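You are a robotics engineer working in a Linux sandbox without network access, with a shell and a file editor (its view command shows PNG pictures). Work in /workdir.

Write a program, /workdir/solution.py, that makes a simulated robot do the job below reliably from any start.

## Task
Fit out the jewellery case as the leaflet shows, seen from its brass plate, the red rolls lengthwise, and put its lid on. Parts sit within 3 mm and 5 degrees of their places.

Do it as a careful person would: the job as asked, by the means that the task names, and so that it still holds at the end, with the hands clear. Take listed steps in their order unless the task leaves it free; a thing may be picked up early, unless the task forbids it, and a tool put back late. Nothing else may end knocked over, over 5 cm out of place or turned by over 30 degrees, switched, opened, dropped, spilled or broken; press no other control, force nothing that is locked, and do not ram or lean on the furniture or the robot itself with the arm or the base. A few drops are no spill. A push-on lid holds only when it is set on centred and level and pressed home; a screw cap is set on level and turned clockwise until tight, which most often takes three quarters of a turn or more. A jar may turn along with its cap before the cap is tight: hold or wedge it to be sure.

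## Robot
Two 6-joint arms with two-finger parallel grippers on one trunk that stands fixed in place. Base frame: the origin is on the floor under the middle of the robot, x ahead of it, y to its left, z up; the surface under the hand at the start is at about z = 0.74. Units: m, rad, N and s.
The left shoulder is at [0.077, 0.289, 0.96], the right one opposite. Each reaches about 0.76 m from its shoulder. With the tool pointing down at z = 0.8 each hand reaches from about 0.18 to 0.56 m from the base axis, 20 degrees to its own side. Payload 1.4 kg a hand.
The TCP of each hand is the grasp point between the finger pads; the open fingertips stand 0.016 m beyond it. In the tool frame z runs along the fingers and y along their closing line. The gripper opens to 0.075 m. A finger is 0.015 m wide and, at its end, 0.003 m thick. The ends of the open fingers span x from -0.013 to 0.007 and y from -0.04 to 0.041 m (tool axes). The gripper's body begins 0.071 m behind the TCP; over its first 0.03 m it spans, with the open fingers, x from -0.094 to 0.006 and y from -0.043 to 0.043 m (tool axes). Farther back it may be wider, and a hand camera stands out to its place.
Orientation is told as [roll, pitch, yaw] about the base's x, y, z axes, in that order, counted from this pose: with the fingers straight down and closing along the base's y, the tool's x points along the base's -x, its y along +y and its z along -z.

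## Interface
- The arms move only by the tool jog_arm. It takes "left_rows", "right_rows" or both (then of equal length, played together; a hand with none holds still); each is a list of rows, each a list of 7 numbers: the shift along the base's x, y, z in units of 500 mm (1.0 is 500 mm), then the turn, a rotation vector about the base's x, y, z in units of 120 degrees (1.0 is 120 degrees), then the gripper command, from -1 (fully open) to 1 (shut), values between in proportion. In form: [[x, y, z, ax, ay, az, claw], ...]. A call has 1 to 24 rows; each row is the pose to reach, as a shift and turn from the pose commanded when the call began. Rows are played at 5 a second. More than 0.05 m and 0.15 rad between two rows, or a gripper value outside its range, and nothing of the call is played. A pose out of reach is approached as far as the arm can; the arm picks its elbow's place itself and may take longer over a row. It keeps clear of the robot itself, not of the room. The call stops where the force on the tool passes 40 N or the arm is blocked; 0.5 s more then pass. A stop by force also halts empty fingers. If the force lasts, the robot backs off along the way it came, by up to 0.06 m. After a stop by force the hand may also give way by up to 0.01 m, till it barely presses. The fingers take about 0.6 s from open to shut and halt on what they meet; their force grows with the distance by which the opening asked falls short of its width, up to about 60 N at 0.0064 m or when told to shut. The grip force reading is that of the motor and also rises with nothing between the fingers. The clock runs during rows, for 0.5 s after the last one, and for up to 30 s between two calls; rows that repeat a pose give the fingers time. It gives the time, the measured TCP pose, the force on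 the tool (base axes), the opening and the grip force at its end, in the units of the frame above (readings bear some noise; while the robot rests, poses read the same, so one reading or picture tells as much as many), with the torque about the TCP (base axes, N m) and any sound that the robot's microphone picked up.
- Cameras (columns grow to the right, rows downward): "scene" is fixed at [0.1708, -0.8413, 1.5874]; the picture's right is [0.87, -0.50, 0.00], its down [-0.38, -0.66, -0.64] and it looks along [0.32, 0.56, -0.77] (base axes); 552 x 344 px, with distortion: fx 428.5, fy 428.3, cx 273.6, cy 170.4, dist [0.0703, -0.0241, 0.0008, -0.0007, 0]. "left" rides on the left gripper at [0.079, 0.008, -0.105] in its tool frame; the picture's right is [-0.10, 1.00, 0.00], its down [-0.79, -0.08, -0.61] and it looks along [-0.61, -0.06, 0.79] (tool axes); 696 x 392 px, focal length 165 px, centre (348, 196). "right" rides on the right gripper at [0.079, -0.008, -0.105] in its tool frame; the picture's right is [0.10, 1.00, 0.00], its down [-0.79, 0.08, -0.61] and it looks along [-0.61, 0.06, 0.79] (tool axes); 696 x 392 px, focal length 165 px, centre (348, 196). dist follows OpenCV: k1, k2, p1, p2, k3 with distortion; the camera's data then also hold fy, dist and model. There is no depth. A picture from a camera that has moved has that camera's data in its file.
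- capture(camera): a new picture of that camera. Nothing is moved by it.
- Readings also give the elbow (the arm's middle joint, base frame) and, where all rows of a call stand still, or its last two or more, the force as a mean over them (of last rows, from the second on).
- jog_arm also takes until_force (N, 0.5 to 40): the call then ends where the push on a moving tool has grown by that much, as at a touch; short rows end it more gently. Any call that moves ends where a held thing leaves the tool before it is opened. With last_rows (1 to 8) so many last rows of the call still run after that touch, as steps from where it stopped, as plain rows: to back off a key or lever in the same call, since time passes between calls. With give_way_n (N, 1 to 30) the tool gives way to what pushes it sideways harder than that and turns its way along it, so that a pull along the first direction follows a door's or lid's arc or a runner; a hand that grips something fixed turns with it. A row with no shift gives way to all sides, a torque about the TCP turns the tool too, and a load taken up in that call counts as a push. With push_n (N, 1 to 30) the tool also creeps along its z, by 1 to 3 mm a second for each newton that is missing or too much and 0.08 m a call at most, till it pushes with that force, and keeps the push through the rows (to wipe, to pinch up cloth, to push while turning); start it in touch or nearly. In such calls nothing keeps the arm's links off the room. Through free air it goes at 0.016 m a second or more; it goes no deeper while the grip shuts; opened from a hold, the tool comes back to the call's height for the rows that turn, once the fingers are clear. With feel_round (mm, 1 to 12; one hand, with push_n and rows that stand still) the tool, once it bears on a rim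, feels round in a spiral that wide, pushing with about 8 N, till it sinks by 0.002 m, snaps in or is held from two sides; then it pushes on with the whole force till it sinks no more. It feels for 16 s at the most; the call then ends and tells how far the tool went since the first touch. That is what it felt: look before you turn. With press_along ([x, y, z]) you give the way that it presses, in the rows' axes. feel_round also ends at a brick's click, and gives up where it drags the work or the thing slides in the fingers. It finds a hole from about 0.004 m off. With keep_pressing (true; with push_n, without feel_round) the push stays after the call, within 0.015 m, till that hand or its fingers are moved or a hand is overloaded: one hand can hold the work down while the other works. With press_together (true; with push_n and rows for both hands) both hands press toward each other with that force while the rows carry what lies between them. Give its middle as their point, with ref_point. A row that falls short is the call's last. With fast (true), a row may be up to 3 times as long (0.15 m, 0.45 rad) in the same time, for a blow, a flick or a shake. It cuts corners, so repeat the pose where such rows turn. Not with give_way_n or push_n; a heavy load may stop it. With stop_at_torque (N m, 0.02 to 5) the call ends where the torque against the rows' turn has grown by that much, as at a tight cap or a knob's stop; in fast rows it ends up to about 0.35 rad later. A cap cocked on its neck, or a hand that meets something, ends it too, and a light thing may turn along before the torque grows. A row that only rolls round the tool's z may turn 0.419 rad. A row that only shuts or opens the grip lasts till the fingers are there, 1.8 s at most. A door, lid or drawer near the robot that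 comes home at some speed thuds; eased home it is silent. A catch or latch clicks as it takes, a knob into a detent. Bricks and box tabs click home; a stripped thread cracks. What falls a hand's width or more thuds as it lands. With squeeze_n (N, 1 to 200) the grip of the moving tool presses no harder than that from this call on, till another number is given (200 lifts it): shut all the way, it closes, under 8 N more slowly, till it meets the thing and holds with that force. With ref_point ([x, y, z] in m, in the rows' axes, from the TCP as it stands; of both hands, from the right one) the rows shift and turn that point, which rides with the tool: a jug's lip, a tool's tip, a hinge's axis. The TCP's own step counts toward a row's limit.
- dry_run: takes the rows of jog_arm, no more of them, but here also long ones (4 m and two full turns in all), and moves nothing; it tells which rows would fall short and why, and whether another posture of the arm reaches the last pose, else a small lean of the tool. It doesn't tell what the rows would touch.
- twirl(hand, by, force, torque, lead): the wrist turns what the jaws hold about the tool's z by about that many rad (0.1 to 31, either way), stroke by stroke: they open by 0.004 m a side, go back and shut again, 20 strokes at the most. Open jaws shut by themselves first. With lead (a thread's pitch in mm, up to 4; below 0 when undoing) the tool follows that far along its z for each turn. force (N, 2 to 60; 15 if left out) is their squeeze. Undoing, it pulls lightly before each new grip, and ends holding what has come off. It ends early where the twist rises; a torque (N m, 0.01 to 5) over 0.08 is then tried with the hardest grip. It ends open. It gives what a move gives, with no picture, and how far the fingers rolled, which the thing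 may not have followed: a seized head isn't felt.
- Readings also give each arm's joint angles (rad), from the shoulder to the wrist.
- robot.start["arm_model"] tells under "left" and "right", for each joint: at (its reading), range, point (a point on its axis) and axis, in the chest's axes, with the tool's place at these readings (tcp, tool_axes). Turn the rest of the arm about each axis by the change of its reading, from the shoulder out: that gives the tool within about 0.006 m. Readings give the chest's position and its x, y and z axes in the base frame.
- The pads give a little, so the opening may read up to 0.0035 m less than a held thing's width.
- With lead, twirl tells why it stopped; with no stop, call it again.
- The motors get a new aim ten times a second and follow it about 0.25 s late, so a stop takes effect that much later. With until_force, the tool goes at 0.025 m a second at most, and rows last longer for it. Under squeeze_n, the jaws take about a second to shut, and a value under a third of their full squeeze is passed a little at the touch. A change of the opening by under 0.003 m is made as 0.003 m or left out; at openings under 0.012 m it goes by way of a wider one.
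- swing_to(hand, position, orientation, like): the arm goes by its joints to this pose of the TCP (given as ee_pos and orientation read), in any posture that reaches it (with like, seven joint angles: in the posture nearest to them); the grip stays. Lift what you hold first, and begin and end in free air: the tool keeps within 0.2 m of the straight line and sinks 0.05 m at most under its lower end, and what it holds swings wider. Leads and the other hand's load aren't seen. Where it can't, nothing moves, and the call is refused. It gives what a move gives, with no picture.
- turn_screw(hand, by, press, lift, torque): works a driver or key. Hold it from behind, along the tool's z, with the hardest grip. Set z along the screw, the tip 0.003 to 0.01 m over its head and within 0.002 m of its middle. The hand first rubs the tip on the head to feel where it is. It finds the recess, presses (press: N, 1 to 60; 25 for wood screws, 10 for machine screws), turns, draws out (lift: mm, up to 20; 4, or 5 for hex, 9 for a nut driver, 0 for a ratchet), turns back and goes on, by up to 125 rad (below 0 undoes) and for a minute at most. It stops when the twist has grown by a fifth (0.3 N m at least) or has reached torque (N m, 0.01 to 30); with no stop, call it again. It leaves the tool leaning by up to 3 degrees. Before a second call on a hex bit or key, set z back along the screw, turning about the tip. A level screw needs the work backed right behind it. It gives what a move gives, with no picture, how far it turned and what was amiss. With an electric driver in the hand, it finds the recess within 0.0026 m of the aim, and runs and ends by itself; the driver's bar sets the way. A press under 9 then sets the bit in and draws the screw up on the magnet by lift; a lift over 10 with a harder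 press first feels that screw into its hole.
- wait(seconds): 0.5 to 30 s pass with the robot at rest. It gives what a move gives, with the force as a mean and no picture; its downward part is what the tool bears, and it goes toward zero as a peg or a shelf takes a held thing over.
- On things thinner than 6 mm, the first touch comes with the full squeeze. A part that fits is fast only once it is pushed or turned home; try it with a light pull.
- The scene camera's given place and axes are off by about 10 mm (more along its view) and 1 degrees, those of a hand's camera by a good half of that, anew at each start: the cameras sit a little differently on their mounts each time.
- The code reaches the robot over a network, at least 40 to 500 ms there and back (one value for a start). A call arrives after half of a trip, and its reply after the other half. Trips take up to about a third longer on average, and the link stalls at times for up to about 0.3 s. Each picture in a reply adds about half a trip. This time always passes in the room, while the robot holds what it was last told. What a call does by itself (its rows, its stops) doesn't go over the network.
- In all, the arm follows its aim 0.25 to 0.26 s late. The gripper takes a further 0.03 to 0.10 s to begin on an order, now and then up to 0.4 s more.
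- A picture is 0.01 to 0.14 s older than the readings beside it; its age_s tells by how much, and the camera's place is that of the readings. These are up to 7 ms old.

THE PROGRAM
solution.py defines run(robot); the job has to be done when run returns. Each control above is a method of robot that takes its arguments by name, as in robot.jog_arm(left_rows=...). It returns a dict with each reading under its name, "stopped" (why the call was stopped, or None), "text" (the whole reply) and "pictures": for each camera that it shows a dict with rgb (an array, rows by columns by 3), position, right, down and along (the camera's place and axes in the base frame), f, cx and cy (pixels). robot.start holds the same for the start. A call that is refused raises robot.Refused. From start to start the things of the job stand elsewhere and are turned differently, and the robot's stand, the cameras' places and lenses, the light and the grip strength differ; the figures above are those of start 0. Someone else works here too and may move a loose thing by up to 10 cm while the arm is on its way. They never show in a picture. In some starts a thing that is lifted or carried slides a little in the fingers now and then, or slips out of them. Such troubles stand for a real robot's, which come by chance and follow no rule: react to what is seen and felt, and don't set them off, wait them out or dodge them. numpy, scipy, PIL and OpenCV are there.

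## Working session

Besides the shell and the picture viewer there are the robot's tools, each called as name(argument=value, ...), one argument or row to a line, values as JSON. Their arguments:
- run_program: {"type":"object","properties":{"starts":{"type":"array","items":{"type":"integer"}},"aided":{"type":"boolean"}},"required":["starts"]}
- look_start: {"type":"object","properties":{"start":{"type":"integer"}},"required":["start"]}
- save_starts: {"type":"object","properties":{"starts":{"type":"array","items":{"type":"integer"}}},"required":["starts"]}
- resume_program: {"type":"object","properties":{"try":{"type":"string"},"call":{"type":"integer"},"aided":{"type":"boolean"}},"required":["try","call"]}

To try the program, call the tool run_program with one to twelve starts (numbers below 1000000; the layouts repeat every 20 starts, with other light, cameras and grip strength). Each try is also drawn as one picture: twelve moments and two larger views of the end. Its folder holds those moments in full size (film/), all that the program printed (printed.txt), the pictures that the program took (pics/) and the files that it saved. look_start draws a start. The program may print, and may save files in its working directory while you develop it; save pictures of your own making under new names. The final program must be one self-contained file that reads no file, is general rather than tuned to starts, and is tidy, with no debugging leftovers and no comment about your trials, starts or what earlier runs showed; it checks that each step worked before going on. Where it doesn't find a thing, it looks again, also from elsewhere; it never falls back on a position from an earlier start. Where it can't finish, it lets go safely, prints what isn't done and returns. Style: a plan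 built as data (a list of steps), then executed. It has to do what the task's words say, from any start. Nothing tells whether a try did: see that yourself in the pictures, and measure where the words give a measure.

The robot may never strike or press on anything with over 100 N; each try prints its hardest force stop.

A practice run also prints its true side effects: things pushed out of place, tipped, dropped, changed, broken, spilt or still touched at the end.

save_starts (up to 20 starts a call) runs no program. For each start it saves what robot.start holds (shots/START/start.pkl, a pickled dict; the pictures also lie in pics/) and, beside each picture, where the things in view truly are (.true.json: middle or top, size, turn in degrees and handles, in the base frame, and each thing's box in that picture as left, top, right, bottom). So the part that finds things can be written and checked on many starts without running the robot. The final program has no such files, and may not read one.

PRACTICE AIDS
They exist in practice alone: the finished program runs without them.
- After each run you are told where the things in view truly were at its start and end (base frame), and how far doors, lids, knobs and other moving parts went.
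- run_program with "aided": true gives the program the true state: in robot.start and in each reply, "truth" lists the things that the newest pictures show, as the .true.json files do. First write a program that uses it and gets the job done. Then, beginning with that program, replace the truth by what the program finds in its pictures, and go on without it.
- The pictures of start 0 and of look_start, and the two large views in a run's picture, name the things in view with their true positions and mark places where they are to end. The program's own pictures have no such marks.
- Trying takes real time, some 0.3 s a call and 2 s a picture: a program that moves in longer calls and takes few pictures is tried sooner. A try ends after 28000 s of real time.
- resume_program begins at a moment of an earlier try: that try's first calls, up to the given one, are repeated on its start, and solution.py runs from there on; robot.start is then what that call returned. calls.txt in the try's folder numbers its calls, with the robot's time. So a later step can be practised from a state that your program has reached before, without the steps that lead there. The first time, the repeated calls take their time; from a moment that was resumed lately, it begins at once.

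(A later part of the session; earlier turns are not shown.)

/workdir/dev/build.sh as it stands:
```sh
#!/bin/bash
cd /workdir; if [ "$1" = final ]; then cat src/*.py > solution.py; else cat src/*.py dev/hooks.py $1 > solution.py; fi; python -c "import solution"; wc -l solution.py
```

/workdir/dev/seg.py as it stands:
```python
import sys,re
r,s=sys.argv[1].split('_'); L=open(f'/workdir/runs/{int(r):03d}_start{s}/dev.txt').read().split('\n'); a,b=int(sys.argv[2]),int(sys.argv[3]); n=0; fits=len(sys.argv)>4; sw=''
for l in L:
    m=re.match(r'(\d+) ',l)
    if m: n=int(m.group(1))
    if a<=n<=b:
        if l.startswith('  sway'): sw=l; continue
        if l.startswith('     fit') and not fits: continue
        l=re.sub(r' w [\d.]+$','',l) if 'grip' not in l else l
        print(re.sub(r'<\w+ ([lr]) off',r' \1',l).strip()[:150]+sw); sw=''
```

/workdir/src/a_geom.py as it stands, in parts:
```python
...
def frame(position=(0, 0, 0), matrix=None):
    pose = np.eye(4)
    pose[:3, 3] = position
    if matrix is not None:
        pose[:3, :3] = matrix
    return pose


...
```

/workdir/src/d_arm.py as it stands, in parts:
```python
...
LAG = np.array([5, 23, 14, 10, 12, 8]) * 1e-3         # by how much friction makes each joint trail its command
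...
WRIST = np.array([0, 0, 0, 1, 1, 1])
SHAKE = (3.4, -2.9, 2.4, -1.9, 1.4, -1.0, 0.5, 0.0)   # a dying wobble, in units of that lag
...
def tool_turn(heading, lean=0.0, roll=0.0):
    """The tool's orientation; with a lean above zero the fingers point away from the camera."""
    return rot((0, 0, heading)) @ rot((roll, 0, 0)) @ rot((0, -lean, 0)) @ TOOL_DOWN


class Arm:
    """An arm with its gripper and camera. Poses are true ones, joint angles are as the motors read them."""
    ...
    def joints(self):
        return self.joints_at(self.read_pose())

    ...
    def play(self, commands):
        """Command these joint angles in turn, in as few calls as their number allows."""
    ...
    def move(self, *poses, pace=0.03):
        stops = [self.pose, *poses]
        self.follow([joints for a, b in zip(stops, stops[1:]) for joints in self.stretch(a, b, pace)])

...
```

run_program(
  starts=[14,9,5,8],
  aided=true,
)

```text
start 14: the program ran to its end; ended at 1139 s after 585 calls; force stops 0; side effects: none; picture: runs/012_start14/film.png
truly, at the start (base frame, m): walnut jewellery case middle [0.393, -0.219, 0.755], turned 88.0 degrees; long divider middle [0.553, 0.018, 0.757], turned -63.0 degrees; short divider middle [0.482, -0.019, 0.757], turned -63.0 degrees; short divider middle [0.518, -0.001, 0.757], turned -63.0 degrees; red ring pad middle [0.394, -0.02, 0.757], turned -93.0 degrees; red ring pad middle [0.265, -0.183, 0.757], turned 167.0 degrees; green brooch cushion middle [0.392, 0.184, 0.757], turned 60.0 degrees; blue stud pad middle [0.546, -0.337, 0.757], turned -104.0 degrees; blue stud pad middle [0.279, -0.052, 0.757], turned 126.0 degrees; glazed case lid middle [0.424, -0.499, 0.764], turned -174.0 degrees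; divider rack middle [0.518, -0.001, 0.746], turned -63.0 degrees; green reel middle [0.32, 0.65, 0.75], turned -80.0 degrees; yellow carton middle [0.43, 0.63, 0.751], turned -95.0 degrees; leaflet middle [0.714, -0.215, 0.873], turned -90.0 degrees; pink postal box right front ear middle [0.253, 0.782, 0.741], turned to -0.0 degrees (shut 90.0, open 0.0); pink postal box right side middle [0.343, 0.782, 0.741], turned to 0.0 degrees (shut 90.0, open 0.0)
truly, at the end (base frame, m): walnut jewellery case middle [0.393, -0.217, 0.755], turned 88.0 degrees; long divider middle [0.392, -0.217, 0.759], turned -92.0 degrees; short divider middle [0.391, -0.246, 0.759], turned -2.0 degrees; short divider middle [0.393, -0.188, 0.759], turned 178.0 degrees; red ring pad middle [0.365, -0.158, 0.764], turned -92.0 degrees; red ring pad middle [0.361, -0.274, 0.764], turned 88.0 degrees; green brooch cushion middle [0.363, -0.216, 0.764], turned 88.0 degrees; blue stud pad middle [0.423, -0.159, 0.764], turned -93.0 degrees; blue stud pad middle [0.419, -0.276, 0.764], turned -2.0 degrees; glazed case lid middle [0.364, -0.4, 0.786], turned -148.0 degrees; divider rack middle [0.517, -0.001, 0.746], turned -63.0 degrees; leaflet middle [0.714, -0.215, 0.873], turned -90.0 degrees
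truly, parts that move: pink postal box right front ear turns from 90 (shut) to 0 (open) degrees: -0 at the start, -0 to -0 on the way, -0 at the end; pink postal box right side turns from 90 (shut) to 0 (open) degrees: 0 at the start, 0 to 0 on the way, 0 at the end; pink postal box right back ear turns from 90 (shut) to 0 (open) degrees: 0 at the start, 0 to 0 on the way, 0 at the end; pink postal box front wall turns from 90 (shut) to 0 (open) degrees: -0 at the start, -0 to -0 on the way, -0 at the end; pink postal box right lid wing turns from 90 (shut) to 0 (open) degrees: 0 at the start, 0 to 0 on the way, 0 at the end
[454] Trying again: the right arm's move ended early: stopped in row 11 (right hand): the held thing left the tool; the commanded pose is now the measured o
[471] Trying again: the left arm's move ended early: out of reach
[490] Trying again: the left arm's move ended early: out of reach
[509] Trying again: the left arm's move ended early: out of reach
[528] Trying again: the left arm's move ended early: out of reach
[547] Trying again: the left arm's move ended early: out of reach
[566] Trying again: the left arm's move ended early: out of reach
[585] Trying again: the left arm's move ended early: out of reach
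[585] Stopped: the lid could not be fitted. Not done: fit the lid

start 9: the program ran to its end; ended at 1623 s after 933 calls; force stops 0; side effects: none; picture: runs/012_start9/film.png
truly, at the start (base frame, m): walnut jewellery case middle [0.444, -0.157, 0.755], turned -87.0 degrees; long divider middle [0.501, 0.201, 0.757], turned -85.0 degrees; short divider middle [0.421, 0.194, 0.757], turned -85.0 degrees; short divider middle [0.461, 0.197, 0.757], turned -85.0 degrees; red ring pad middle [0.348, 0.06, 0.757], turned 134.0 degrees; red ring pad middle [0.303, -0.161, 0.757], turned -13.0 degrees; green brooch cushion middle [0.435, 0.001, 0.757], turned -95.0 degrees; blue stud pad middle [0.293, -0.283, 0.757], turned -90.0 degrees; blue stud pad middle [0.343, -0.368, 0.757], turned -115.0 degrees; glazed case lid middle [0.492, -0.382, 0.764], turned -95.0 degrees; divider rack middle [0.461, 0.197, 0.746], turned -85.0 degrees; green reel middle [0.32, 0.75, 0.75], turned -80.0 degrees; yellow carton middle [0.43, 0.73, 0.751], turned -95.0 degrees; leaflet middle [0.689, -0.188, 0.873], turned -88.0 degrees
truly, at the end (base frame, m): walnut jewellery case middle [0.443, -0.159, 0.755], turned -87.0 degrees; long divider middle [0.443, -0.159, 0.759], turned -87.0 degrees; short divider middle [0.442, -0.13, 0.759], turned -177.0 degrees; short divider middle [0.445, -0.188, 0.759], turned -177.0 degrees; red ring pad middle [0.476, -0.217, 0.764], turned 93.0 degrees; red ring pad middle [0.47, -0.099, 0.764], turned 93.0 degrees; green brooch cushion middle [0.473, -0.157, 0.764], turned -87.0 degrees; blue stud pad middle [0.411, -0.102, 0.764], turned -87.0 degrees; blue stud pad middle [0.417, -0.219, 0.764], turned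 -88.0 degrees; glazed case lid middle [0.444, -0.159, 0.787], turned -87.0 degrees; leaflet middle [0.689, -0.188, 0.873], turned -88.0 degrees; green reel middle [0.32, 0.75, 0.75], turned -80.0 degrees; yellow carton middle [0.43, 0.73, 0.751], turned -95.0 degrees; divider rack middle [0.461, 0.198, 0.746], turned -85.0 degrees; pink postal box right front ear middle [0.253, 0.882, 0.741], turned to -0.0 degrees (shut 90.0, open 0.0); pink postal box right side middle [0.343, 0.882, 0.741], turned to 0.0 degrees (shut 90.0, open 0.0)
truly, parts that move: pink postal box right front ear turns from 90 (shut) to 0 (open) degrees: -0 at the start, -0 to -0 on the way, -0 at the end; pink postal box right side turns from 90 (shut) to 0 (open) degrees: 0 at the start, 0 to 0 on the way, 0 at the end
[254] Trying again: the long divider did not go in
[470] Trying again: the long divider did not go in
[813] Trying again: the blue pad did not go in

start 5: the program ran to its end; ended at 430 s after 175 calls; force stops 0; side effects: jc long is still touched; picture: runs/012_start5/film.png
truly, at the start (base frame, m): walnut jewellery case middle [0.445, -0.123, 0.755], turned -1.0 degrees; long divider middle [0.527, 0.148, 0.757], turned -90.0 degrees; short divider middle [0.447, 0.148, 0.757], turned -90.0 degrees; short divider middle [0.487, 0.148, 0.757], turned -90.0 degrees; red ring pad middle [0.265, -0.021, 0.757], turned -156.0 degrees; red ring pad middle [0.261, -0.195, 0.757], turned -153.0 degrees; green brooch cushion middle [0.328, 0.215, 0.757], turned 178.0 degrees; blue stud pad middle [0.304, -0.312, 0.757], turned -124.0 degrees; blue stud pad middle [0.358, 0.076, 0.757], turned 6.0 degrees; glazed case lid middle [0.567, -0.36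, 0.764], turned 107.0 degrees; divider rack middle [0.487, 0.148, 0.746], turned -90.0 degrees
truly, at the end (base frame, m): walnut jewellery case middle [0.445, -0.123, 0.755], turned -1.0 degrees; long divider middle [0.214, 0.186, 0.897], turned -68.0 degrees; short divider middle [0.446, 0.148, 0.757], turned -90.0 degrees; short divider middle [0.486, 0.148, 0.757], turned -90.0 degrees; red ring pad middle [0.265, -0.021, 0.757], turned -156.0 degrees; red ring pad middle [0.261, -0.195, 0.757], turned -153.0 degrees; green brooch cushion middle [0.328, 0.215, 0.757], turned 178.0 degrees; blue stud pad middle [0.304, -0.312, 0.757], turned -124.0 degrees; blue stud pad middle [0.358, 0.076, 0.757], turned 6.0 degrees; glazed case lid middle [0.567, -0.36, 0.764], turned 107.0 degrees; divider rack middle [0.486, 0.148, 0.746], turned -90.0 degrees; green reel middle [0.32, 0.8, 0.75], turned -80.0 degrees; yellow carton middle [0.43, 0.78, 0.751], turned -95.0 degrees
[73] Trying again: the fingers shut to 0 mm on the long divider
[87] Trying again: the fingers shut to 0 mm on the long divider
[101] Trying again: the fingers shut to 23 mm on the long divider
[120] Trying again: the long divider is not to be found
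[138] Trying again: the long divider is not to be found
[156] Trying again: the long divider is not to be found
[175] Trying again: the long divider is not to be found
[175] Stopped: the long divider could not be fitted. Not done: fit the long divider; fit the left short divider; fit the right short divider; fit the green

start 8: the program ran to its end; ended at 3358 s after 1645 calls; force stops 0; side effects: none; picture: runs/012_start8/film.png
truly, at the start (base frame, m): walnut jewellery case middle [0.519, -0.17, 0.755], turned 7.0 degrees; long divider middle [0.578, 0.091, 0.757], turned -58.0 degrees; short divider middle [0.511, 0.049, 0.757], turned -58.0 degrees; short divider middle [0.544, 0.07, 0.757], turned -58.0 degrees; red ring pad middle [0.404, 0.224, 0.757], turned -105.0 degrees; red ring pad middle [0.322, -0.155, 0.757], turned 176.0 degrees; green brooch cushion middle [0.341, 0.076, 0.757], turned 66.0 degrees; blue stud pad middle [0.33, -0.239, 0.757], turned -161.0 degrees; blue stud pad middle [0.317, -0.024, 0.757], turned -39.0 degrees; glazed case lid middle [0.506, -0.392, 0.764], turned 90.0 degrees; divider rack middle [0.544, 0.07, 0.746], turned -58.0 degrees
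truly, at the end (base frame, m): walnut jewellery case middle [0.526, -0.164, 0.755], turned 9.0 degrees; long divider middle [0.525, -0.163, 0.759], turned -171.0 degrees; short divider middle [0.496, -0.168, 0.759], turned -81.0 degrees; short divider middle [0.554, -0.159, 0.759], turned 99.0 degrees; red ring pad middle [0.578, -0.125, 0.764], turned -171.0 degrees; red ring pad middle [0.463, -0.144, 0.764], turned -171.0 degrees; green brooch cushion middle [0.521, -0.135, 0.764], turned -81.0 degrees; blue stud pad middle [0.472, -0.202, 0.764], turned -171.0 degrees; blue stud pad middle [0.588, -0.184, 0.764], turned -81.0 degrees; glazed case lid middle [0.526, -0.162, 0.787], turned -171.0 degrees; leaflet middle [0.78, -0.084, 0.873], turned -91.0 degrees; divider rack middle [0.544, 0.07, 0.746], turned -57.0 degrees; green reel middle [0.37, 0.8, 0.75], turned -80.0 degrees; yellow carton middle [0.48, 0.78, 0.751], turned -95.0 degrees
[311] Trying again: the short divider did not go in
[614] Trying again: the short divider did not go in
[832] Trying again: the short divider did not go in
[882] Trying again: the short divider is not home
[1097] Trying again: the short divider did not go in
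[1319] Trying again: the short divider did not go in
[1429] Trying again: the green cushion did not go in
```

```bash
cd /workdir; for s in 14 9 8; do echo == $s; grep -E "RESULT|=====" runs/012_start$s/dev.txt | cut -c1-90 | tr '\n' ';' | sed 's/=====/\n/g; s/RESULT//g'; echo; done; for s in 9 8; do awk '/===== lid/{f=1} f' runs/012_start$s/dev.txt | grep -E "TRUE|fit case" | tail -7| cut -c1-120; done
```

```text
== 14

 long divider cpu 42; long  True ...X.X.X.X.X...X h -0.3 4.7; out 0.6;
 short divider cpu 43; short True ..X.X.X.X.X.X.... h 1.0 4.2; out 0.5;
 short divider cpu 44; short True ..X....X..X h 1.7 4.2; out 0.3;
 green cushion cpu 46; green False  h 24.6 28.0; green True  h 9.5 9.0; out -1.0;
 red pad cpu 47; red p True  h 11.0 9.7; out -0.5;
 red pad cpu 47; red p True  h 11.0 11.1; out 0.1;
 blue pad cpu 48; blue  True  h 12.5 12.7; out -1.6;
 blue pad cpu 48; blue  True  h 9.3 9.8; out -2.6;
 lid cpu 49;
== 9

 long divider cpu 38; long  False ..X.X.X.XX..X..X.X.X.X h 18.0 15.9; long  False ...X.X.X.X.X.X.X.X..XX h 11.3 21.2; long  False ..XX...XXX.X.XXX.X...X h 13.2 18.4; long  False ..X.X.X.X.X.X.X.XX.X.X h 30.5 37.7; long  True ...X.X.X.X..X h -1.3 0.9; out -0.5;
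 short divider cpu 44; short True ....X..X h 0.1 3.8; out -0.0;
 short divider cpu 46; short True ...X.X.XX.X h 2.2 6.1; out 0.2;
 green cushion cpu 47; green True  h 11.9 12.5; out -1.5;
 red pad cpu 48; red p True  h 12.3 12.4; out 0.7;
 red pad cpu 48; red p True  h 10.4 9.9; out 0.6;
 blue pad cpu 49; blue  False  h 27.5 40.6; blue  False  h 22.9 35.2; blue  True  h 11.5 11.2; out -2.5;
 blue pad cpu 50; blue  False  h 19.5 21.5; blue  True  h 10.4 9.3; out -1.4;
 lid cpu 51; lid True  h 2.0 3.1; out 4.7;
== 8

 long divider cpu 39; long  True ...... h 0.1 3.3; out -0.0;
 short divider cpu 40; short False ..X.X.X.XX..X..XX.X.X. h 24.0 30.6; short False ..X..XX.X.X.X.XX.XX.XX h 38.6 44.5; short True ...X..... h 1.0 5.1; out 0.5;
 short divider cpu 45; short False ..XXXX.XXXXXXXX.XX.XXX h 92.5 100.1; short False X.XXX...XX..X.XXX.XXXX h 72.9 80.0; short False ..X.XX..XXXXX.X..X..X. h 16.1 23.5; short False ..X.X.XX..X.X..XXXX... h 31.0 35.7; short True ..X.X h 4.1 9.2; out 14.9; short False ..X.X.X.XX.XX.XX.X..X. h 48.8 54.9; short False XXXXXX..X.XXXXX..XXX.X h 87.5 92.8; short False X.X.X.XXXX..XX......XX h 28.8 33.7; short False ..XXXXX..XXX....XXX.XX h 50.0 54.0; short True ...XXX.X.X..X h 2.0 7.4; out 0.0;
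 green cushion cpu 59; green False  h 24.6 36.8; green False  h 25.6 38.7; green True  h 12.8 12.0; out -0.1;
 red pad cpu 60; red p True  h 12.3 11.7; out 0.9;
 red pad cpu 60; red p True  h 7.4 7.5; out -0.9;
 blue pad cpu 61; blue  True  h 11.4 10.5; out -2.6;
 blue pad cpu 61; blue  True  h 9.7 10.0; out -3.7;
 lid cpu 61; lid False  h 1.6 5.3; lid True  h 0.3 3.8; out 4.3;
912 look look<hover TRUE centre [ 10.4 -50.6  78.6] yaw -1 tilt 3
     fit case 0.93/82 d [0.1 1.7 1.3 | 0.3 0.1 -0.0]
916 look look<line_up TRUE centre [ 4.1  1.8 20.6] yaw 0 tilt 4
925 look _<insert TRUE centre [-0.1 -1.   0.6] yaw 0 tilt 0
927 look _<insert TRUE centre [-0.1 -1.   0.6] yaw 0 tilt 0
933 look standing_out<run TRUE centre [-0.1 -1.   0.6] yaw 0 tilt 0
     fit case 0.56/22 d [-0.0 -3.4 0.5 | -1.1 0.0 0.1]
1621 look look<hover TRUE centre [  5.8 -52.6  79.6] yaw -1 tilt 4
     fit case 0.89/81 d [5.1 2.6 0.8 | 0.2 -0.1 0.5]
1626 look look<line_up TRUE centre [ 2.3  1.7 19.6] yaw 0 tilt 3
1637 look _<insert TRUE centre [-0.3 -2.   0.6] yaw 0 tilt 0
1639 look _<insert TRUE centre [-0.3 -2.   0.6] yaw 0 tilt 0
1645 look standing_out<run TRUE centre [-0.3 -2.   0.6] yaw 0 tilt 0
     fit case 0.75/9 d [0.0 0.7 0.0 | -0.0 0.0 -0.1]
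```

```bash
cd /workdir; grep -nE "RESULT|plan" runs/012_start8/dev.txt | head -12 | cut -c1-170; python dev/seg.py 12_8 86 150
```

```text
52:plan left cost 1.5 lean [  0. -17.] head 0 part [583.7 81.3 744.5 | -0.4 0.2 -58.9] spot [429.1 27.4 740.0 | -0.0 -0.0 -90.0]
82:plan right cost 0.5 lean [  0. -17.] head 180 part [427.5 28.3 740.0 | 0.0 0.0 -89.7] spot False
127:RESULT long  True ...... h 0.1 3.3
135:RESULT out -0.0
138:plan left cost 4.4 lean [  0. -10.] head 0 part [514.8 40.1 744.7 | -0.2 0.2 -59.1] spot [429.1 -2.6 740.0 | -0.0 -0.0 -90.0]
169:plan right cost 0.4 lean [  0. -17.] head 180 part [428.3 -1.1 740.0 | 0.0 0.0 -89.7] spot False
299:RESULT short False ..X.X.X.XX..X..XX.X.X. h 24.0 30.6
425:RESULT short False ..X..XX.X.X.X.XX.XX.XX h 38.6 44.5
441:plan right cost 0.9 lean [0. 0.] head 180 part [427.9 -63.7 740.0 | -0.0 -0.0 -157.3] spot False
499:RESULT short True ...X..... h 1.0 5.1
507:RESULT out 0.5
510:plan left cost 4.9 lean [  0. -17.] head 0 part [548.4 59.2 744.7 | -0.3 0.1 -58.8] spot [429.1 -2.6 740.0 | -0.0 -0.0 -90.0]
86 look standing_out<run TRUE centre [ 1.  -0.1  0.7] yaw 0 tilt 0
RESULT out -0.0
## Done: fit the long divider
===== short divider cpu 40
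plan left cost 4.4 lean [  0. -10.] head 0 part [514.8 40.1 744.7 | -0.2 0.2 -59.1] spot [429.1 -2.6 740.0 | -0.0 -0.0 -90.0]
87 park<approach r [239.7 -519.3 957.4 | -0.3 -0.1 -34.8] F [ 0  1 -1]
88 approach<run l tip [-47.3  -1.2  65.3] F [-2  1 -1]
89 look approach<run TRUE centre [217.5 -47.3  -1.3] yaw 25 tilt 0
90 take<run l tip [-46.    0.4  36.4] F [1 0 0]
91 shake_to<take l tip [-46.4  -0.   37.1] F [0 0 2]
92 take<run l tip [-42.8   1.   12.4] F [2 0 1]
93 take<run l tip [-44.1   1.   11.8] F [1 0 0]
94 grip<take l tip [-44.3   1.1  11.9] F [-1  1  0] w 4.0
95 take l [218.9 -45.5 50.2 | -0.2 0.7 -154.2] h 50.1 50.2 F [ 0  0 -2]
96 look take<run TRUE centre [218.3 -48.4  50.7] yaw 26 tilt 0
97 carry l [187.3 44.0 29.7 | -0.5 -0.9 175.1] h 29.4 30.1 F [0 0 0]
98 look set_down<run TRUE centre [189.1  41.8  29.7] yaw -5 tilt 0
99 set_down l [185.0 42.1 -1.6 | 0.1 -0.1 174.9] h -1.6 -1.7 F [-2  1  0]
100 nod l [185.6 43.3 -3.1 | -0.1 -0.3 174.9] h -3.1 -3.0 F [-1  1  2]
101 nod l [186.2 44.1 -6.0 | -0.4 -0.8 174.9] h -6.3 -5.7 F [-3  2  0]
102 nod l [186.5 44.6 -6.9 | -0.5 -0.9 174.9] h -7.3 -6.6 F [-1  1  4]
103 nod l [186.7 44.3 -6.9 | -0.4 -0.9 174.9] h -7.2 -6.6 F [-2  1  3]
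104 relax l [186.2 44.4 -6.4 | -0.5 -0.7 174.9] h -6.7 -6.1 F [ 1 -1 -1]
105 grip l [186.0 44.4 -6.3 | -0.4 -0.7 174.9] h -6.6 -6.0 F [0 0 0] w 22.1
106 rise<let_go l tip [-42.3   1.9  73.2] F [ 4 -1 -1]
plan right cost 0.4 lean [  0. -17.] head 180 part [428.3 -1.1 740.0 | 0.0 0.0 -89.7] spot False
108 park<approach l [238.4 518.4 959.6 | 0.2 -0.2 33.6] F [ 0 -1 -1]
110 approach<run r tip [-22.5  -1.1  67.3] F [-2 -1  0]
111 look approach<run TRUE centre [188.1  42.   -6.3] yaw -5 tilt 0
112 take<run r tip [-24.2  -0.1  36.5] F [-1 -2  1]
113 shake_to<take r tip [-24.1  -0.5  36.5] F [-2 -2  0]
114 take<run r tip [-24.3  -0.5  11. ] F [-3 -3  0]
115 grip<take r tip [-24.1  -1.   11.9] F [-3 -2  0] w 4.0
116 take r [188.4 46.4 46.9 | 0.7 -0.9 175.6] h 47.4 46.5 F [2 1 0]
117 look take<run TRUE centre [187.4  44.1  47.7] yaw -5 tilt 0
118 carry r [-0.1 -2.9 55.2 | -0.3 2.3 0.2] h 52.8 57.5 F [-3 -1 -1]
119 look look<hover TRUE centre [-0.9 -2.5 56.7] yaw 0 tilt 3
120 line_up r [-1.7 1.5 40.4 | 1.1 2.8 0.2] h 37.4 43.3 F [3 0 0]
121 shake_to r [0.7 -1.7 40.2 | 0.4 2.2 0.2] h 37.9 42.5 F [1 0 1]
122 shake_to r [0.2 -0.5 40.0 | 0.7 2.0 0.0] h 37.9 42.2 F [1 0 1]
123 look look<line_up TRUE centre [ 0.3 -0.6 40.7] yaw -1 tilt 3
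124 shake_to r [-0.1 1.0 39.5 | 1.0 2.2 -0.1] h 37.2 41.9 F [-1  0 -1]
125 shake_to r [0.6 2.7 39.2 | 1.3 2.2 0.0] h 36.9 41.5 F [0 1 0]
126 nod r [1.0 0.1 33.1 | 0.6 2.0 -0.0] h 31.0 35.3 F [-1  0  1]
126   FEEL free [1.0 0.4 33.6 | 0.6 2.0 -0.0] err y-,y+,x [-0. -0.  0.] z [0. 0.]
127 shake_to r [-1.1 0.0 32.4 | 0.5 2.3 0.0] h 29.9 34.9 F [ 0 -1  1]
128 shake_to r [-0.3 1.5 31.9 | 0.8 2.2 -0.1] h 29.6 34.2 F [-2  0  0]
129 nod r [0.9 -1.0 25.7 | -0.1 2.1 -0.2] h 23.5 27.8 F [-4 -1  1]
129   FEEL free [0.2 -1.1 25.7 | -0.0 2.0 -0.1] err y-,y+,x [0. 0. 0.] z [0.1 0.1]
130 shake_to r [0.7 -1.0 25.6 | -0.1 2.0 -0.5] h 23.5 27.7 F [ 0 -1  2]
131 shake_to r [0.2 -0.3 25.8 | 0.1 2.0 -0.8] h 23.6 27.9 F [-1  0  3]
132 nod r [0.6 -0.1 25.6 | 0.2 2.1 -0.8] h 23.4 27.8 F [-2  0  2]
133 nod r [0.7 -0.0 25.5 | 0.2 2.1 -0.8] h 23.4 27.7 F [0 1 4]
133   FEEL CAUGHT [0.2 -0.4 25.6 | 0.1 2.0 -0.8] err y-,y+,x [-0.1 -0.2 -0. ] z [-0.3 -0.3]
134 nod r [0.4 1.5 27.8 | 0.5 2.0 -0.8] h 25.6 30.0 F [ 2  1 -2]
135 nod r [0.4 1.6 28.0 | 0.5 2.1 -0.8] h 25.7 30.2 F [ 0  0 -1]
136 shake_to r [-2.0 5.8 32.2 | 1.6 2.8 -0.7] h 29.3 35.2 F [ 2  0 -1]
137 shake_to r [-1.2 2.6 33.4 | 1.0 2.7 -0.7] h 30.5 36.2 F [ 3  1 -1]
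138 nod r [-1.2 0.7 29.5 | 0.4 2.5 -0.6] h 26.8 32.2 F [-3  0  0]
138   FEEL free [-0.9 0.9 29.4 | 0.5 2.6 -0.7] err y-,y+,x [-0.1 -0.2 -0. ] z [-0.3 -0.2]
139 shake_to r [0.7 -0.8 27.0 | -0.1 2.2 -0.8] h 24.8 29.3 F [-4 -1  1]
140 shake_to r [-0.9 2.8 26.9 | 0.8 2.5 -0.4] h 24.3 29.6 F [-3  0  1]
141 nod r [-1.0 2.7 25.9 | 0.7 2.5 -0.3] h 23.2 28.5 F [-3 -1  3]
142 nod r [-0.6 2.8 25.9 | 0.8 2.5 -0.4] h 23.2 28.5 F [-2 -1  3]
142   FEEL CAUGHT [-0.8 2.5 26.2 | 0.7 2.5 -0.4] err y-,y+,x [-0.1 -0.2 -0. ] z [-0.2 -0.2]
143 nod r [-2.2 6.0 33.7 | 1.8 2.7 -0.3] h 30.8 36.5 F [ 2  0 -2]
144 shake_to r [-0.2 4.6 35.0 | 1.5 2.4 -0.2] h 32.5 37.6 F [ 3  1 -1]
145 shake_to r [-0.9 2.1 35.1 | 1.0 2.6 0.0] h 32.4 37.9 F [ 4  1 -2]
146 nod r [-0.5 -0.3 29.3 | 0.3 2.4 -0.0] h 26.7 31.8 F [-1  0  1]
146   FEEL free [-0.5 -0.2 29.4 | 0.3 2.4 -0.0] err y-,y+,x [-0.1 -0.2 -0. ] z [-0.2 -0.2]
147 shake_to r [0.4 1.6 28.0 | 0.6 2.3 -0.4] h 25.6 30.4 F [-3  0  1]
148 shake_to r [-1.7 4.3 27.9 | 1.2 2.5 -0.4] h 25.3 30.5 F [-1  0  0]
149 nod r [-0.8 3.4 25.8 | 0.9 2.5 -0.5] h 23.2 28.4 F [-1 -1  3]
150 nod r [-0.8 3.4 25.7 | 0.9 2.5 -0.5] h 23.1 28.3 F [-2  1  4]
150   FEEL CAUGHT [-1.5 3.4 26.0 | 0.9 2.4 -0.4] err y-,y+,x [-0.1 -0.2 -0. ] z [-0.2 -0.2]
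```

```bash
cd /workdir; ls runs/012_start8 | head; sed -n 134,136p runs/012_start8/calls.txt | cut -c1-600; python dev/seg.py 12_8 415 450 | cut -c1-100
```

```text
calls.txt
dev.pkl
dev.txt
film
film.png
pics
printed.txt
solution.py
134 342.9 s jog_arm
135 344.4 s jog_arm
136 347.0 s jog_arm
415 nod r [0.1 0.6 28.2 | 0.5 2.1 -0.5] h 25.9 30.4 F [ 0  1 -3]
416 nod r [-0.4 0.7 28.4 | 0.6 2.1 -0.4] h 26.1 30.7 F [ 2  1 -2]
417 shake_to r [-0.3 4.6 31.9 | 1.4 2.3 -0.7] h 29.5 34.4 F [ 6  2 -1]
418 shake_to r [-1.2 1.5 34.1 | 0.8 2.4 -0.7] h 31.5 36.7 F [5 1 0]
419 nod r [-0.5 1.1 32.9 | 0.6 2.3 -0.7] h 30.5 35.4 F [-4 -1  1]
420 nod r [-0.4 1.1 32.8 | 0.6 2.3 -0.8] h 30.3 35.3 F [-2  0  2]
420   FEEL CAUGHT [-1.1 1.0 32.8 | 0.6 2.4 -0.7] err y-,y+,x [-0.  -0.1  0. ] z [-1.8 -3. ]
421 nod r [-1.7 3.3 39.6 | 1.4 2.5 -0.6] h 36.8 42.3 F [ 5  2 -1]
422 shake_to r [-0.7 1.2 39.8 | 1.0 2.2 -0.0] h 37.4 42.2 F [ 5  1 -1]
423 shake_to r [0.4 1.9 40.1 | 1.2 2.1 0.1] h 37.8 42.4 F [ 2  0 -1]
424 nod r [0.9 0.1 36.9 | 0.9 2.0 -0.0] h 34.7 39.1 F [2 1 1]
425 nod r [1.0 0.0 36.7 | 0.8 2.0 0.0] h 34.6 38.9 F [-1  0  0]
425   FEEL CAUGHT [0.4 1.3 38.5 | 1.0 2.1 0.1] err y-,y+,x [-0.1 -0.1  0.1] z [-2.7 -4. ]
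426 nod r [0.2 2.2 43.6 | 1.6 2.2 0.0] h 41.3 45.9 F [6 1 0]
427 shake_to r [-0.5 2.0 43.6 | 1.5 2.5 0.0] h 41.0 46.3 F [ 1  0 -1]
428 nod r [-0.3 1.9 42.6 | 1.5 2.5 -0.0] h 40.0 45.3 F [-5 -1  0]
429 nod r [-0.2 2.3 43.1 | 1.5 2.5 0.0] h 40.4 45.7 F [-2 -1  1]
429   FEEL CAUGHT [-0.5 1.7 42.8 | 1.4 2.4 0.0] err y-,y+,x [-0.6 -0.4  0.4] z [-7.2 -8.1]
430 nod r [-0.4 3.0 45.0 | 1.7 2.5 0.0] h 42.4 47.7 F [-1  0 -2]
431 nod r [-1.3 5.6 48.5 | 2.4 2.6 0.1] h 45.6 51.3 F [7 2 0]
432 shake_to r [-0.3 3.3 48.2 | 2.0 2.4 -0.1] h 45.7 50.8 F [ 4  0 -1]
433 shake_to r [-0.0 2.5 53.4 | 2.1 2.5 -0.0] h 50.8 56.1 F [-3  0 -1]
434 nod r [-0.7 2.2 51.5 | 1.8 2.4 0.1] h 48.8 54.1 F [-6 -2  0]
434   FEEL free [0.1 1.3 50.0 | 1.6 2.4 -0.0] err y-,y+,x [-0.6 -0.4  0.4] z [-7.2 -8.1]
435 shake_to r [-0.9 0.1 50.4 | 1.4 2.4 0.1] h 47.9 53.0 F [-1  0  1]
436 shake_to r [-0.1 1.5 50.6 | 1.6 2.1 -0.0] h 48.3 52.8 F [-3 -2  1]
437 nod r [1.2 0.4 47.7 | 1.3 2.1 -0.2] h 45.5 50.0 F [-7  0 -1]
438 nod r [0.7 0.6 47.7 | 1.3 2.1 -0.2] h 45.5 49.9 F [-2  0  1]
438   FEEL CAUGHT [0.1 0.6 48.0 | 1.3 2.0 -0.0] err y-,y+,x [-0.5 -0.4  0.4] z [-6.7 -8.8]
439 nod r [1.0 1.2 49.8 | 1.6 2.1 -0.2] h 47.5 52.0 F [ 2  1 -2]
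440 shake_to r [-0.1 2.3 53.7 | 1.6 2.3 -0.1] h 51.1 56.2 F [ 0  0 -2]
441 shake_to r [-0.1 1.3 52.2 | 1.6 2.4 -0.0] h 49.6 54.7 F [-1  0 -1]
442 nod r [-0.0 1.1 51.3 | 1.5 2.4 -0.1] h 48.8 53.8 F [-1  0  1]
443 nod r [-0.0 1.1 51.0 | 1.5 2.4 -0.1] h 48.5 53.6 F [0 1 1]
443   FEEL CAUGHT [-0.0 1.0 51.4 | 1.5 2.4 -0.1] err y-,y+,x [0.  0.1 0.8] z [-15.4 -15.7]
444 nod r [0.5 0.9 51.3 | 1.5 2.4 -0.1] h 48.8 53.9 F [ 2  1 -1]
445 nod r [0.6 0.7 51.4 | 1.5 2.4 -0.1] h 48.9 54.0 F [ 0 -1 -2]
446 shake_to r [-2.6 2.1 56.7 | 1.9 3.2 -0.3] h 53.3 60.1 F [ 1  0 -2]
447 shake_to r [-1.8 -1.2 57.2 | 1.2 3.0 -0.6] h 54.1 60.4 F [ 0  1 -2]
448 nod r [-1.1 -1.3 55.6 | 1.1 3.0 -0.7] h 52.4 58.7 F [-2  0  0]
449 nod r [-1.1 -1.3 55.5 | 1.1 3.0 -0.7] h 52.4 58.7 F [-1  0  0]
449   FEEL CAUGHT [-1.7 -1.6 55.9 | 1.1 2.9 -0.6] err y-,y+,x [0.5 0.5 1.3] z [-23.6 -22.8]
450 nod r [-1.0 -2.1 57.4 | 1.1 3.0 -0.6] h 54.3 60.6 F [ 1  0 -1]
```

```bash
cd /workdir; python dev/seg.py 12_5 36 102 f | grep -v "nod\|park\|relax" | cut -c1-140
```

```text
36 grip<take l tip [-71.3   0.7  10.4] F [-3  0  0] w 4.3
37 take l [71.5 274.8 50.0 | -1.2 0.1 -88.8] h 51.0 49.0 F [ 2  0 -1]
38 look take<run TRUE centre [ 74.2 273.3  50.7] yaw -89 tilt 1
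fit long divider 0.00/0 d [0.0 0.0 0.0 | 0.0 0.0 0.0]
fit long divider 0.00/0 d [0.0 0.0 0.0 | 0.0 0.0 0.0]
39 carry l [-213.7 274.8 29.9 | -0.8 0.4 -87.8] h 30.2 29.5 F [-2  1  0]
40 look set_down<run TRUE centre [-211.9  278.3   30.7] yaw -88 tilt 0
fit long divider 0.00/0 d [0.0 0.0 0.0 | 0.0 0.0 0.0]
fit long divider 0.00/0 d [0.0 0.0 0.0 | 0.0 0.0 0.0]
41 set_down l [-214.1 274.2 -2.8 | -0.6 0.7 -87.8] h -2.9 -2.6 F [0 1 0]
46 grip l [-217.2 276.3 -9.4 | -1.4 2.3 -87.5] h -10.5 -8.4 F [ 0 -1 -1] w 22.2
47 rise<let_go l tip [-69.2   6.   73.3] F [ 0 -1 -1]
plan right cost 0.5 lean [  0. -17.] head 180 part [252.5 157.7 740.0 | -0.0 -0.0 -90.0] spot False
51 approach<run r tip [14.8 -0.9 61.4] F [-1 -3  0]
52 look approach<run TRUE centre [-200.9  279.5  -16.3] yaw -88 tilt 90
fit long divider 0.55/58 d [-1.1 3.2 0.2 | -0.0 0.0 -0.1]
fit long divider 0.17/4 d [0.1 0.0 -0.0 | -0.0 0.0 -0.0]
fit long divider 0.55/58 d [-0.1 0.0 0.0 | 0.0 0.0 -0.0]
55 look_from<find_again l [256.3 143.7 927.1 | -0.6 0.1 -37.0] F [-2  2  0]
56 look look_from<find_again TRUE centre [-200.9  279.5  -16.3] yaw -88 tilt 90
fit long divider 0.75/80 d [3.7 0.3 -0.7 | -0.0 -0.0 -0.2]
fit long divider 0.38/9 d [12.1 0.0 0.7 | -0.0 0.0 0.0]
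fit long divider 0.82/87 d [1.3 -0.0 0.1 | -0.0 0.0 0.2]
plan right cost 0.5 lean [  0. -10.] head 180 part [252.7 140.6 740.1 | -0.1 0.0 -90.0] spot False
59 approach<run r tip [17.2 -1.6 62.5] F [0 1 0]
60 look approach<run TRUE centre [-200.9  279.5  -16.3] yaw -88 tilt 90
fit long divider 0.52/55 d [-0.0 2.6 0.5 | -0.0 -0.0 -0.0]
fit long divider 0.00/0 d [0.0 0.0 0.0 | 0.0 0.0 0.0]
fit long divider 0.52/55 d [0.0 0.0 0.1 | -0.0 -0.0 0.0]
63 look_from<find_again l [257.5 124.5 925.7 | -0.5 0.3 -39.6] F [ 0  1 -1]
64 look look_from<find_again TRUE centre [-200.9  279.5  -16.3] yaw -88 tilt 90
fit long divider 0.77/82 d [-1.1 0.7 -1.7 | -0.0 -0.0 -0.0]
fit long divider 0.42/10 d [12.5 0.0 5.3 | -0.0 -0.0 0.0]
fit long divider 0.77/82 d [1.2 -0.8 0.3 | 0.0 -0.0 0.2]
fit long divider 0.82/87 d [-0.2 -11.0 -6.1 | 0.1 -0.6 -0.3]
fit long divider 0.80/85 d [-2.1 10.1 1.3 | 0.0 0.6 0.1]
plan right cost 1.8 lean [  0. -10.] head 180 part [274.1 158.8 733.9 | 0.4 0.5 -90.3] spot False
67 approach<run r tip [17.  -3.2 61.9] F [0 0 0]
68 look approach<run TRUE centre [-200.9  279.5  -16.3] yaw -88 tilt 90
fit long divider 0.61/65 d [-2.6 0.5 -8.0 | -0.0 -0.1 0.2]
fit long divider 1.00/24 d [-0.2 0.0 -0.4 | 0.0 0.0 0.0]
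fit long divider 0.61/65 d [-0.0 -0.1 0.0 | 0.0 0.0 0.0]
69 take<run r tip [10.1 -0.1 36. ] F [-1 -4  1]
70 shake_to<take r tip [11.8  0.7 35.1] F [-1 -4  0]
71 take<run r tip [ 9.   0.2 25.8] F [0 0 6]
72 take<run r tip [ 9.3  0.5 25.3] F [-2 -4  6]
73 grip<take r tip [ 8.5 -3.6 26.6] F [2 5 4] w 0.0
## Trying again: the fingers shut to 0 mm on the long divider
75 grip<let_go r tip [ 8.3 -4.4 26.4] F [-1 -2  0] w 21.8
76 rise<let_go r tip [ 9.2 -4.8 80.1] F [-2 -2  0]
79 look_from<find_again l [278.1 145.5 911.6 | -0.6 -0.1 -33.5] F [-1  1 -1]
80 look look_from<find_again TRUE centre [-199.9  279.6  -16.3] yaw -88 tilt 90
fit long divider 0.88/93 d [3.1 1.8 -0.8 | -0.1 -0.1 -0.3]
fit long divider 1.00/24 d [0.1 0.0 -3.5 | 0.0 -0.0 -0.0]
fit long divider 0.88/93 d [-0.2 0.6 0.6 | -0.0 -0.0 -0.0]
plan left cost 8.9 lean [0. 0.] head 0 part [276.4 158.4 725.1 | 0.2 0.4 -90.4] spot [261.1 153.6 740.0 | -0.0 -0.0 -90.0]
81 approach<run l tip [-14.8  -3.6  64.2] F [-1  2  0]
82 look approach<run TRUE centre [-199.9  279.6  -16.3] yaw -88 tilt 90
fit long divider 0.71/75 d [2.0 1.7 -2.2 | -0.0 -0.1 0.1]
fit long divider 1.00/24 d [0.5 0.0 -1.8 | -0.0 -0.0 -0.0]
fit long divider 0.71/75 d [-0.3 -0.1 0.7 | 0.0 -0.1 -0.0]
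fit long divider 0.63/53 d [0.7 -9.5 -7.8 | 0.0 -0.9 -0.8]
83 take<run l tip [-14.8  -1.6  34.5] F [-2  0  1]
84 shake_to<take l tip [-15.4  -2.2  34.6] F [-1  0  0]
85 take<run l tip [-16.   -2.3  22.6] F [-1 -1 16]
86 take<run l tip [-15.3  -2.7  22.4] F [-1  1 15]
87 grip<take l tip [-15.9  -2.4  23.1] F [0 0 4] w 0.0
## Trying again: the fingers shut to 0 mm on the long divider
89 grip<let_go l tip [-16.   -2.7  23.5] F [-1  0  1] w 21.8
90 rise<let_go l tip [-16.4  -2.7  82.8] F [ 1 -1  0]
91 look_from<find_again l tip [ 17.1   5.9 166.8] F [1 0 0]
92 look look_from<find_again TRUE centre [-202.9  279.5  -16.3] yaw -87 tilt 90
fit long divider 0.84/89 d [-2.6 -3.9 1.6 | -0.0 -0.1 0.9]
fit long divider 1.00/24 d [0.0 -0.0 -3.3 | -0.0 -0.0 -0.0]
fit long divider 0.80/85 d [-0.3 0.5 0.6 | -0.0 -0.0 0.0]
plan right cost 13.4 lean [0. 0.] head 180 part [274.1 159.1 724.6 | -0.0 0.3 -89.4] spot False
95 approach<run r tip [48.8 -6.1 55. ] F [-1 -1  0]
96 look approach<run TRUE centre [-202.9  279.5  -16.3] yaw -87 tilt 90
fit long divider 0.61/65 d [-2.2 -1.7 1.5 | 0.0 0.2 0.1]
fit long divider 1.00/24 d [-0.0 0.0 0.0 | -0.0 0.0 -0.0]
fit long divider 0.61/65 d [0.0 0.0 0.0 | -0.0 0.0 0.0]
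97 take<run r tip [52.3 -4.1 23.2] F [0 1 0]
98 shake_to<take r tip [52.7 -3.  24. ] F [ 0  0 -1]
99 take<run r tip [48.7 -1.7 19.9] F [-2 -6  4]
100 take<run r tip [49.1 -1.3 19.7] F [-2 -5  5]
101 grip<take r tip [49.1 -1.8 20.5] F [-1 -2  1] w 23.0
## Trying again: the fingers shut to 23 mm on the long divider
```

```bash
cd /workdir; python dev/seg.py 12_9 60 255 | grep -E "FEEL|TRUE|RESULT" | sed 's/err y-,y+,x//; s/  FEEL //' | cut -c1-110
```

```text
61 look look<hover TRUE centre [-3.9  2.2 60.7] yaw -1 tilt 2
65 look look<line_up TRUE centre [-0.9  1.1 38.7] yaw 0 tilt 2
68 free [1.1 -1.0 33.0 | 0.6 1.4 -0.1]  [-0. -0.  0.] z [0. 0.]
71 free [0.7 -1.9 26.5 | 0.0 1.5 -0.1]  [0. 0. 0.] z [0.1 0.2]
75 CAUGHT [1.0 0.2 26.3 | 0.4 1.6 -0.6]  [-0.  -0.1  0. ] z [-0.4 -0.3]
80 free [-0.7 -0.9 27.2 | 0.2 2.0 -0.6]  [-0.  -0.1  0. ] z [-0.4 -0.3]
84 CAUGHT [-0.5 -0.0 26.9 | 0.3 1.9 -0.8]  [-0.1 -0.4 -0. ] z [-0.4 -0.3]
89 free [-0.2 1.3 30.9 | 0.7 2.0 -0.1]  [-0.1 -0.4 -0. ] z [-0.3 -0.3]
93 CAUGHT [-0.1 1.3 26.4 | 0.8 1.9 -0.2]  [ 0.  -0.1  0. ] z [-0.4 -0.2]
97 free [-0.8 -0.6 28.4 | 0.4 1.8 0.2]  [ 0.  -0.1  0. ] z [-0.4 -0.2]
101 CAUGHT [6.2 0.1 24.2 | 0.4 -0.1 -0.5]  [ 0.  -0.1  0. ] z [-0.  -0.5]
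106 CAUGHT [9.2 0.5 26.2 | 0.7 -0.8 0.1]  [0.3 0.1 0. ] z [-1.1 -0.5]
111 free [13.0 -1.1 28.8 | 0.6 -2.0 0.6]  [0.3 0.1 0. ] z [-1.  -0.5]
114 free [16.0 -0.9 23.9 | 0.4 -2.7 1.2]  [1.  0.3 0.1] z [-1.  -0.5]
118 CAUGHT [15.3 0.6 20.3 | 0.6 -2.6 1.1]  [1.  0.5 0.1] z [-1.1 -0.6]
123 free [15.2 -2.5 19.7 | -0.2 -2.6 0.7]  [1.  0.5 0.1] z [-1.2 -0.6]
127 free [14.1 -3.2 12.7 | -0.5 -2.4 0.6]  [1.  0.6 0.1] z [-1.2 -0.7]
131 CAUGHT [14.0 -1.5 12.2 | -0.2 -2.3 0.3]  [1.  0.6 0.1] z [-1.2 -0.9]
135 free [6.8 -1.6 15.4 | -0.3 -0.2 0.3]  [1.  0.6 0.1] z [-1.2 -0.8]
139 CAUGHT [10.0 -0.3 13.9 | -0.1 -1.0 0.3]  [1.  0.6 0.1] z [-1.2 -0.9]
143 free [12.2 -1.5 16.1 | -0.2 -1.5 0.6]  [ 0.7 -0.1 -0. ] z [-1.2 -0.9]
147 CAUGHT [8.6 -1.0 14.6 | -0.2 -0.4 0.5]  [ 0.7 -0.1 -0. ] z [-1.2 -0.9]
152 free [10.3 -2.5 16.0 | -0.3 -1.0 0.2]  [0.9 0.4 0.1] z [-1.2 -1. ]
156 CAUGHT [9.1 -1.4 14.2 | -0.1 -0.9 0.3]  [0.9 0.4 0.1] z [-1.2 -1. ]
RESULT long  False ..X.X.X.XX..X..X.X.X.X h 18.0 15.9
161 look look<hover TRUE centre [ 1.9 -2.1 53.7] yaw 0 tilt 1
164 look look<line_up TRUE centre [-1.1 -0.9 43.7] yaw -1 tilt 2
167 free [0.3 0.5 40.0 | 0.9 2.0 -0.2]  [-0. -0.  0.] z [0. 0.]
170 free [-0.4 -0.4 33.8 | 0.6 1.9 -0.0]  [-0. -0.  0.] z [0. 0.]
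174 free [0.1 -1.9 26.3 | -0.1 1.7 -0.3]  [0. 0. 0.] z [0.1 0.4]
178 CAUGHT [0.2 -2.3 25.1 | -0.2 1.4 -0.5]  [-0. -0.  0.] z [-0.1  0.4]
183 free [-0.8 0.1 26.6 | 0.3 2.1 -0.1]  [-0. -0.  0.] z [-0.1  0.4]
187 CAUGHT [0.9 -1.0 25.4 | -0.0 1.6 -0.6]  [-0.1 -0.2 -0. ] z [-0.   0.3]
193 free [-1.9 1.3 26.4 | 0.5 2.3 -0.4]  [-0.1 -0.2 -0. ] z [-0.   0.4]
197 CAUGHT [-0.0 0.7 22.2 | 0.4 1.8 -0.7]  [-0.  -0.2  0. ] z [-1.2  0.4]
200 free [-0.1 -0.2 26.1 | 0.3 2.1 -0.8]  [ 0.  -0.2  0. ] z [-1.2  0.4]
204 CAUGHT [1.3 -1.4 24.9 | 0.0 1.6 -0.8]  [ 0.  -0.2  0. ] z [-1.2  0.5]
208 free [-1.4 0.1 27.5 | 0.4 2.3 -0.1]  [ 0.  -0.2  0. ] z [-1.2  0.5]
212 CAUGHT [-1.4 1.7 26.1 | 0.6 2.1 -0.6]  [0.1 0.  0. ] z [-1.2  0.4]
216 free [0.2 0.3 29.2 | 0.4 1.9 -0.3]  [0.1 0.  0. ] z [-1.2  0.4]
220 CAUGHT [-0.0 -0.0 25.7 | 0.1 2.0 -0.5]  [ 0.  -0.3 -0. ] z [-1.2  0.5]
222 free [-0.2 -1.1 23.1 | -0.2 1.9 -0.4]  [ 0.  -0.1  0. ] z [-1.2  0.5]
226 CAUGHT [-5.4 0.5 18.7 | -0.2 3.5 -0.1]  [ 0.2 -0.1  0.1] z [-1.1  0.5]
230 free [-9.2 -0.6 22.3 | -0.6 4.4 -0.5]  [ 0.2 -0.   0.1] z [-1.1  0.5]
234 CAUGHT [-6.7 0.4 18.7 | -0.4 4.0 -0.6]  [ 0.2 -0.   0.1] z [-1.3  0.5]
239 free [-9.6 0.1 21.8 | -0.6 4.7 -2.7]  [ 0.2 -0.   0.1] z [-1.3  0.5]
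242 free [-10.5 -2.0 17.2 | -1.0 5.0 -0.6]  [ 0.2 -0.   0.1] z [-1.3  0.5]
246 CAUGHT [-7.1 -2.9 10.8 | -1.1 3.9 0.0]  [ 0.1 -0.   0. ] z [-1.6  0.5]
251 CAUGHT [-4.8 -1.7 12.6 | -0.6 3.0 0.2]  [ 0.1 -0.  -0. ] z [-1.8  0.5]
RESULT long  False ...X.X.X.X.X.X.X.X..XX h 11.3 21.2
```

```bash
cd /workdir; cat > dev/ident.py <<'E'
def run(robot):
    arm=Arm(robot,'right'); log=[]
    arm.move(frame((0.47,-0.2,0.88),tool_turn(0.2,0.28)))
    c0=arm.joints.copy(); M=np.array([0,1,0,1,1,1])
    def go(tag,cmds):
        arm.play([c0+c*LAG for c in cmds]); log.append((tag,np.array(cmds),(arm.joints-c0)/LAG,arm.reply['right_wrist_force'],arm.reply['right_moment'],arm.reply['t']))
    for u in [*np.arange(0,2.6,.25),*np.arange(2.25,-2.6,-.25),*np.arange(-2.25,2.1,.25)]:
        go('stair',[u*M]*2)
    for k in range(3): go('hold',[u*M]*6)
    rng=np.random.default_rng(1); t=np.zeros(6)
    for name,pat in (('w2',(2,-1.8,1.6,-1.4,1.2,-1,.8,-.5,0)),('w2slow',np.repeat((1.8,-1.6,1.4,-1.2,1.0,-.8,.6,0),2)),('w3',SHAKE)):
        for k in range(12):
            t=rng.uniform(-.8,.8,6)*WRIST
            go(name,[t+p*WRIST for p in pat])
    for k in range(14):
        d=(-1)**k*rng.uniform(.3,.8); q=(arm.joints-c0)/LAG
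        base=t*1.; a=base.copy(); a[1]=q[1]+d+np.sign(d); b=base.copy(); b[1]=q[1]+d
        go('nod',[a,a,a,a,b,b])
    _pk.dump(log,open('ident.pkl','wb'))
E
bash dev/build.sh dev/ident.py
```

```text
1690 solution.py
```

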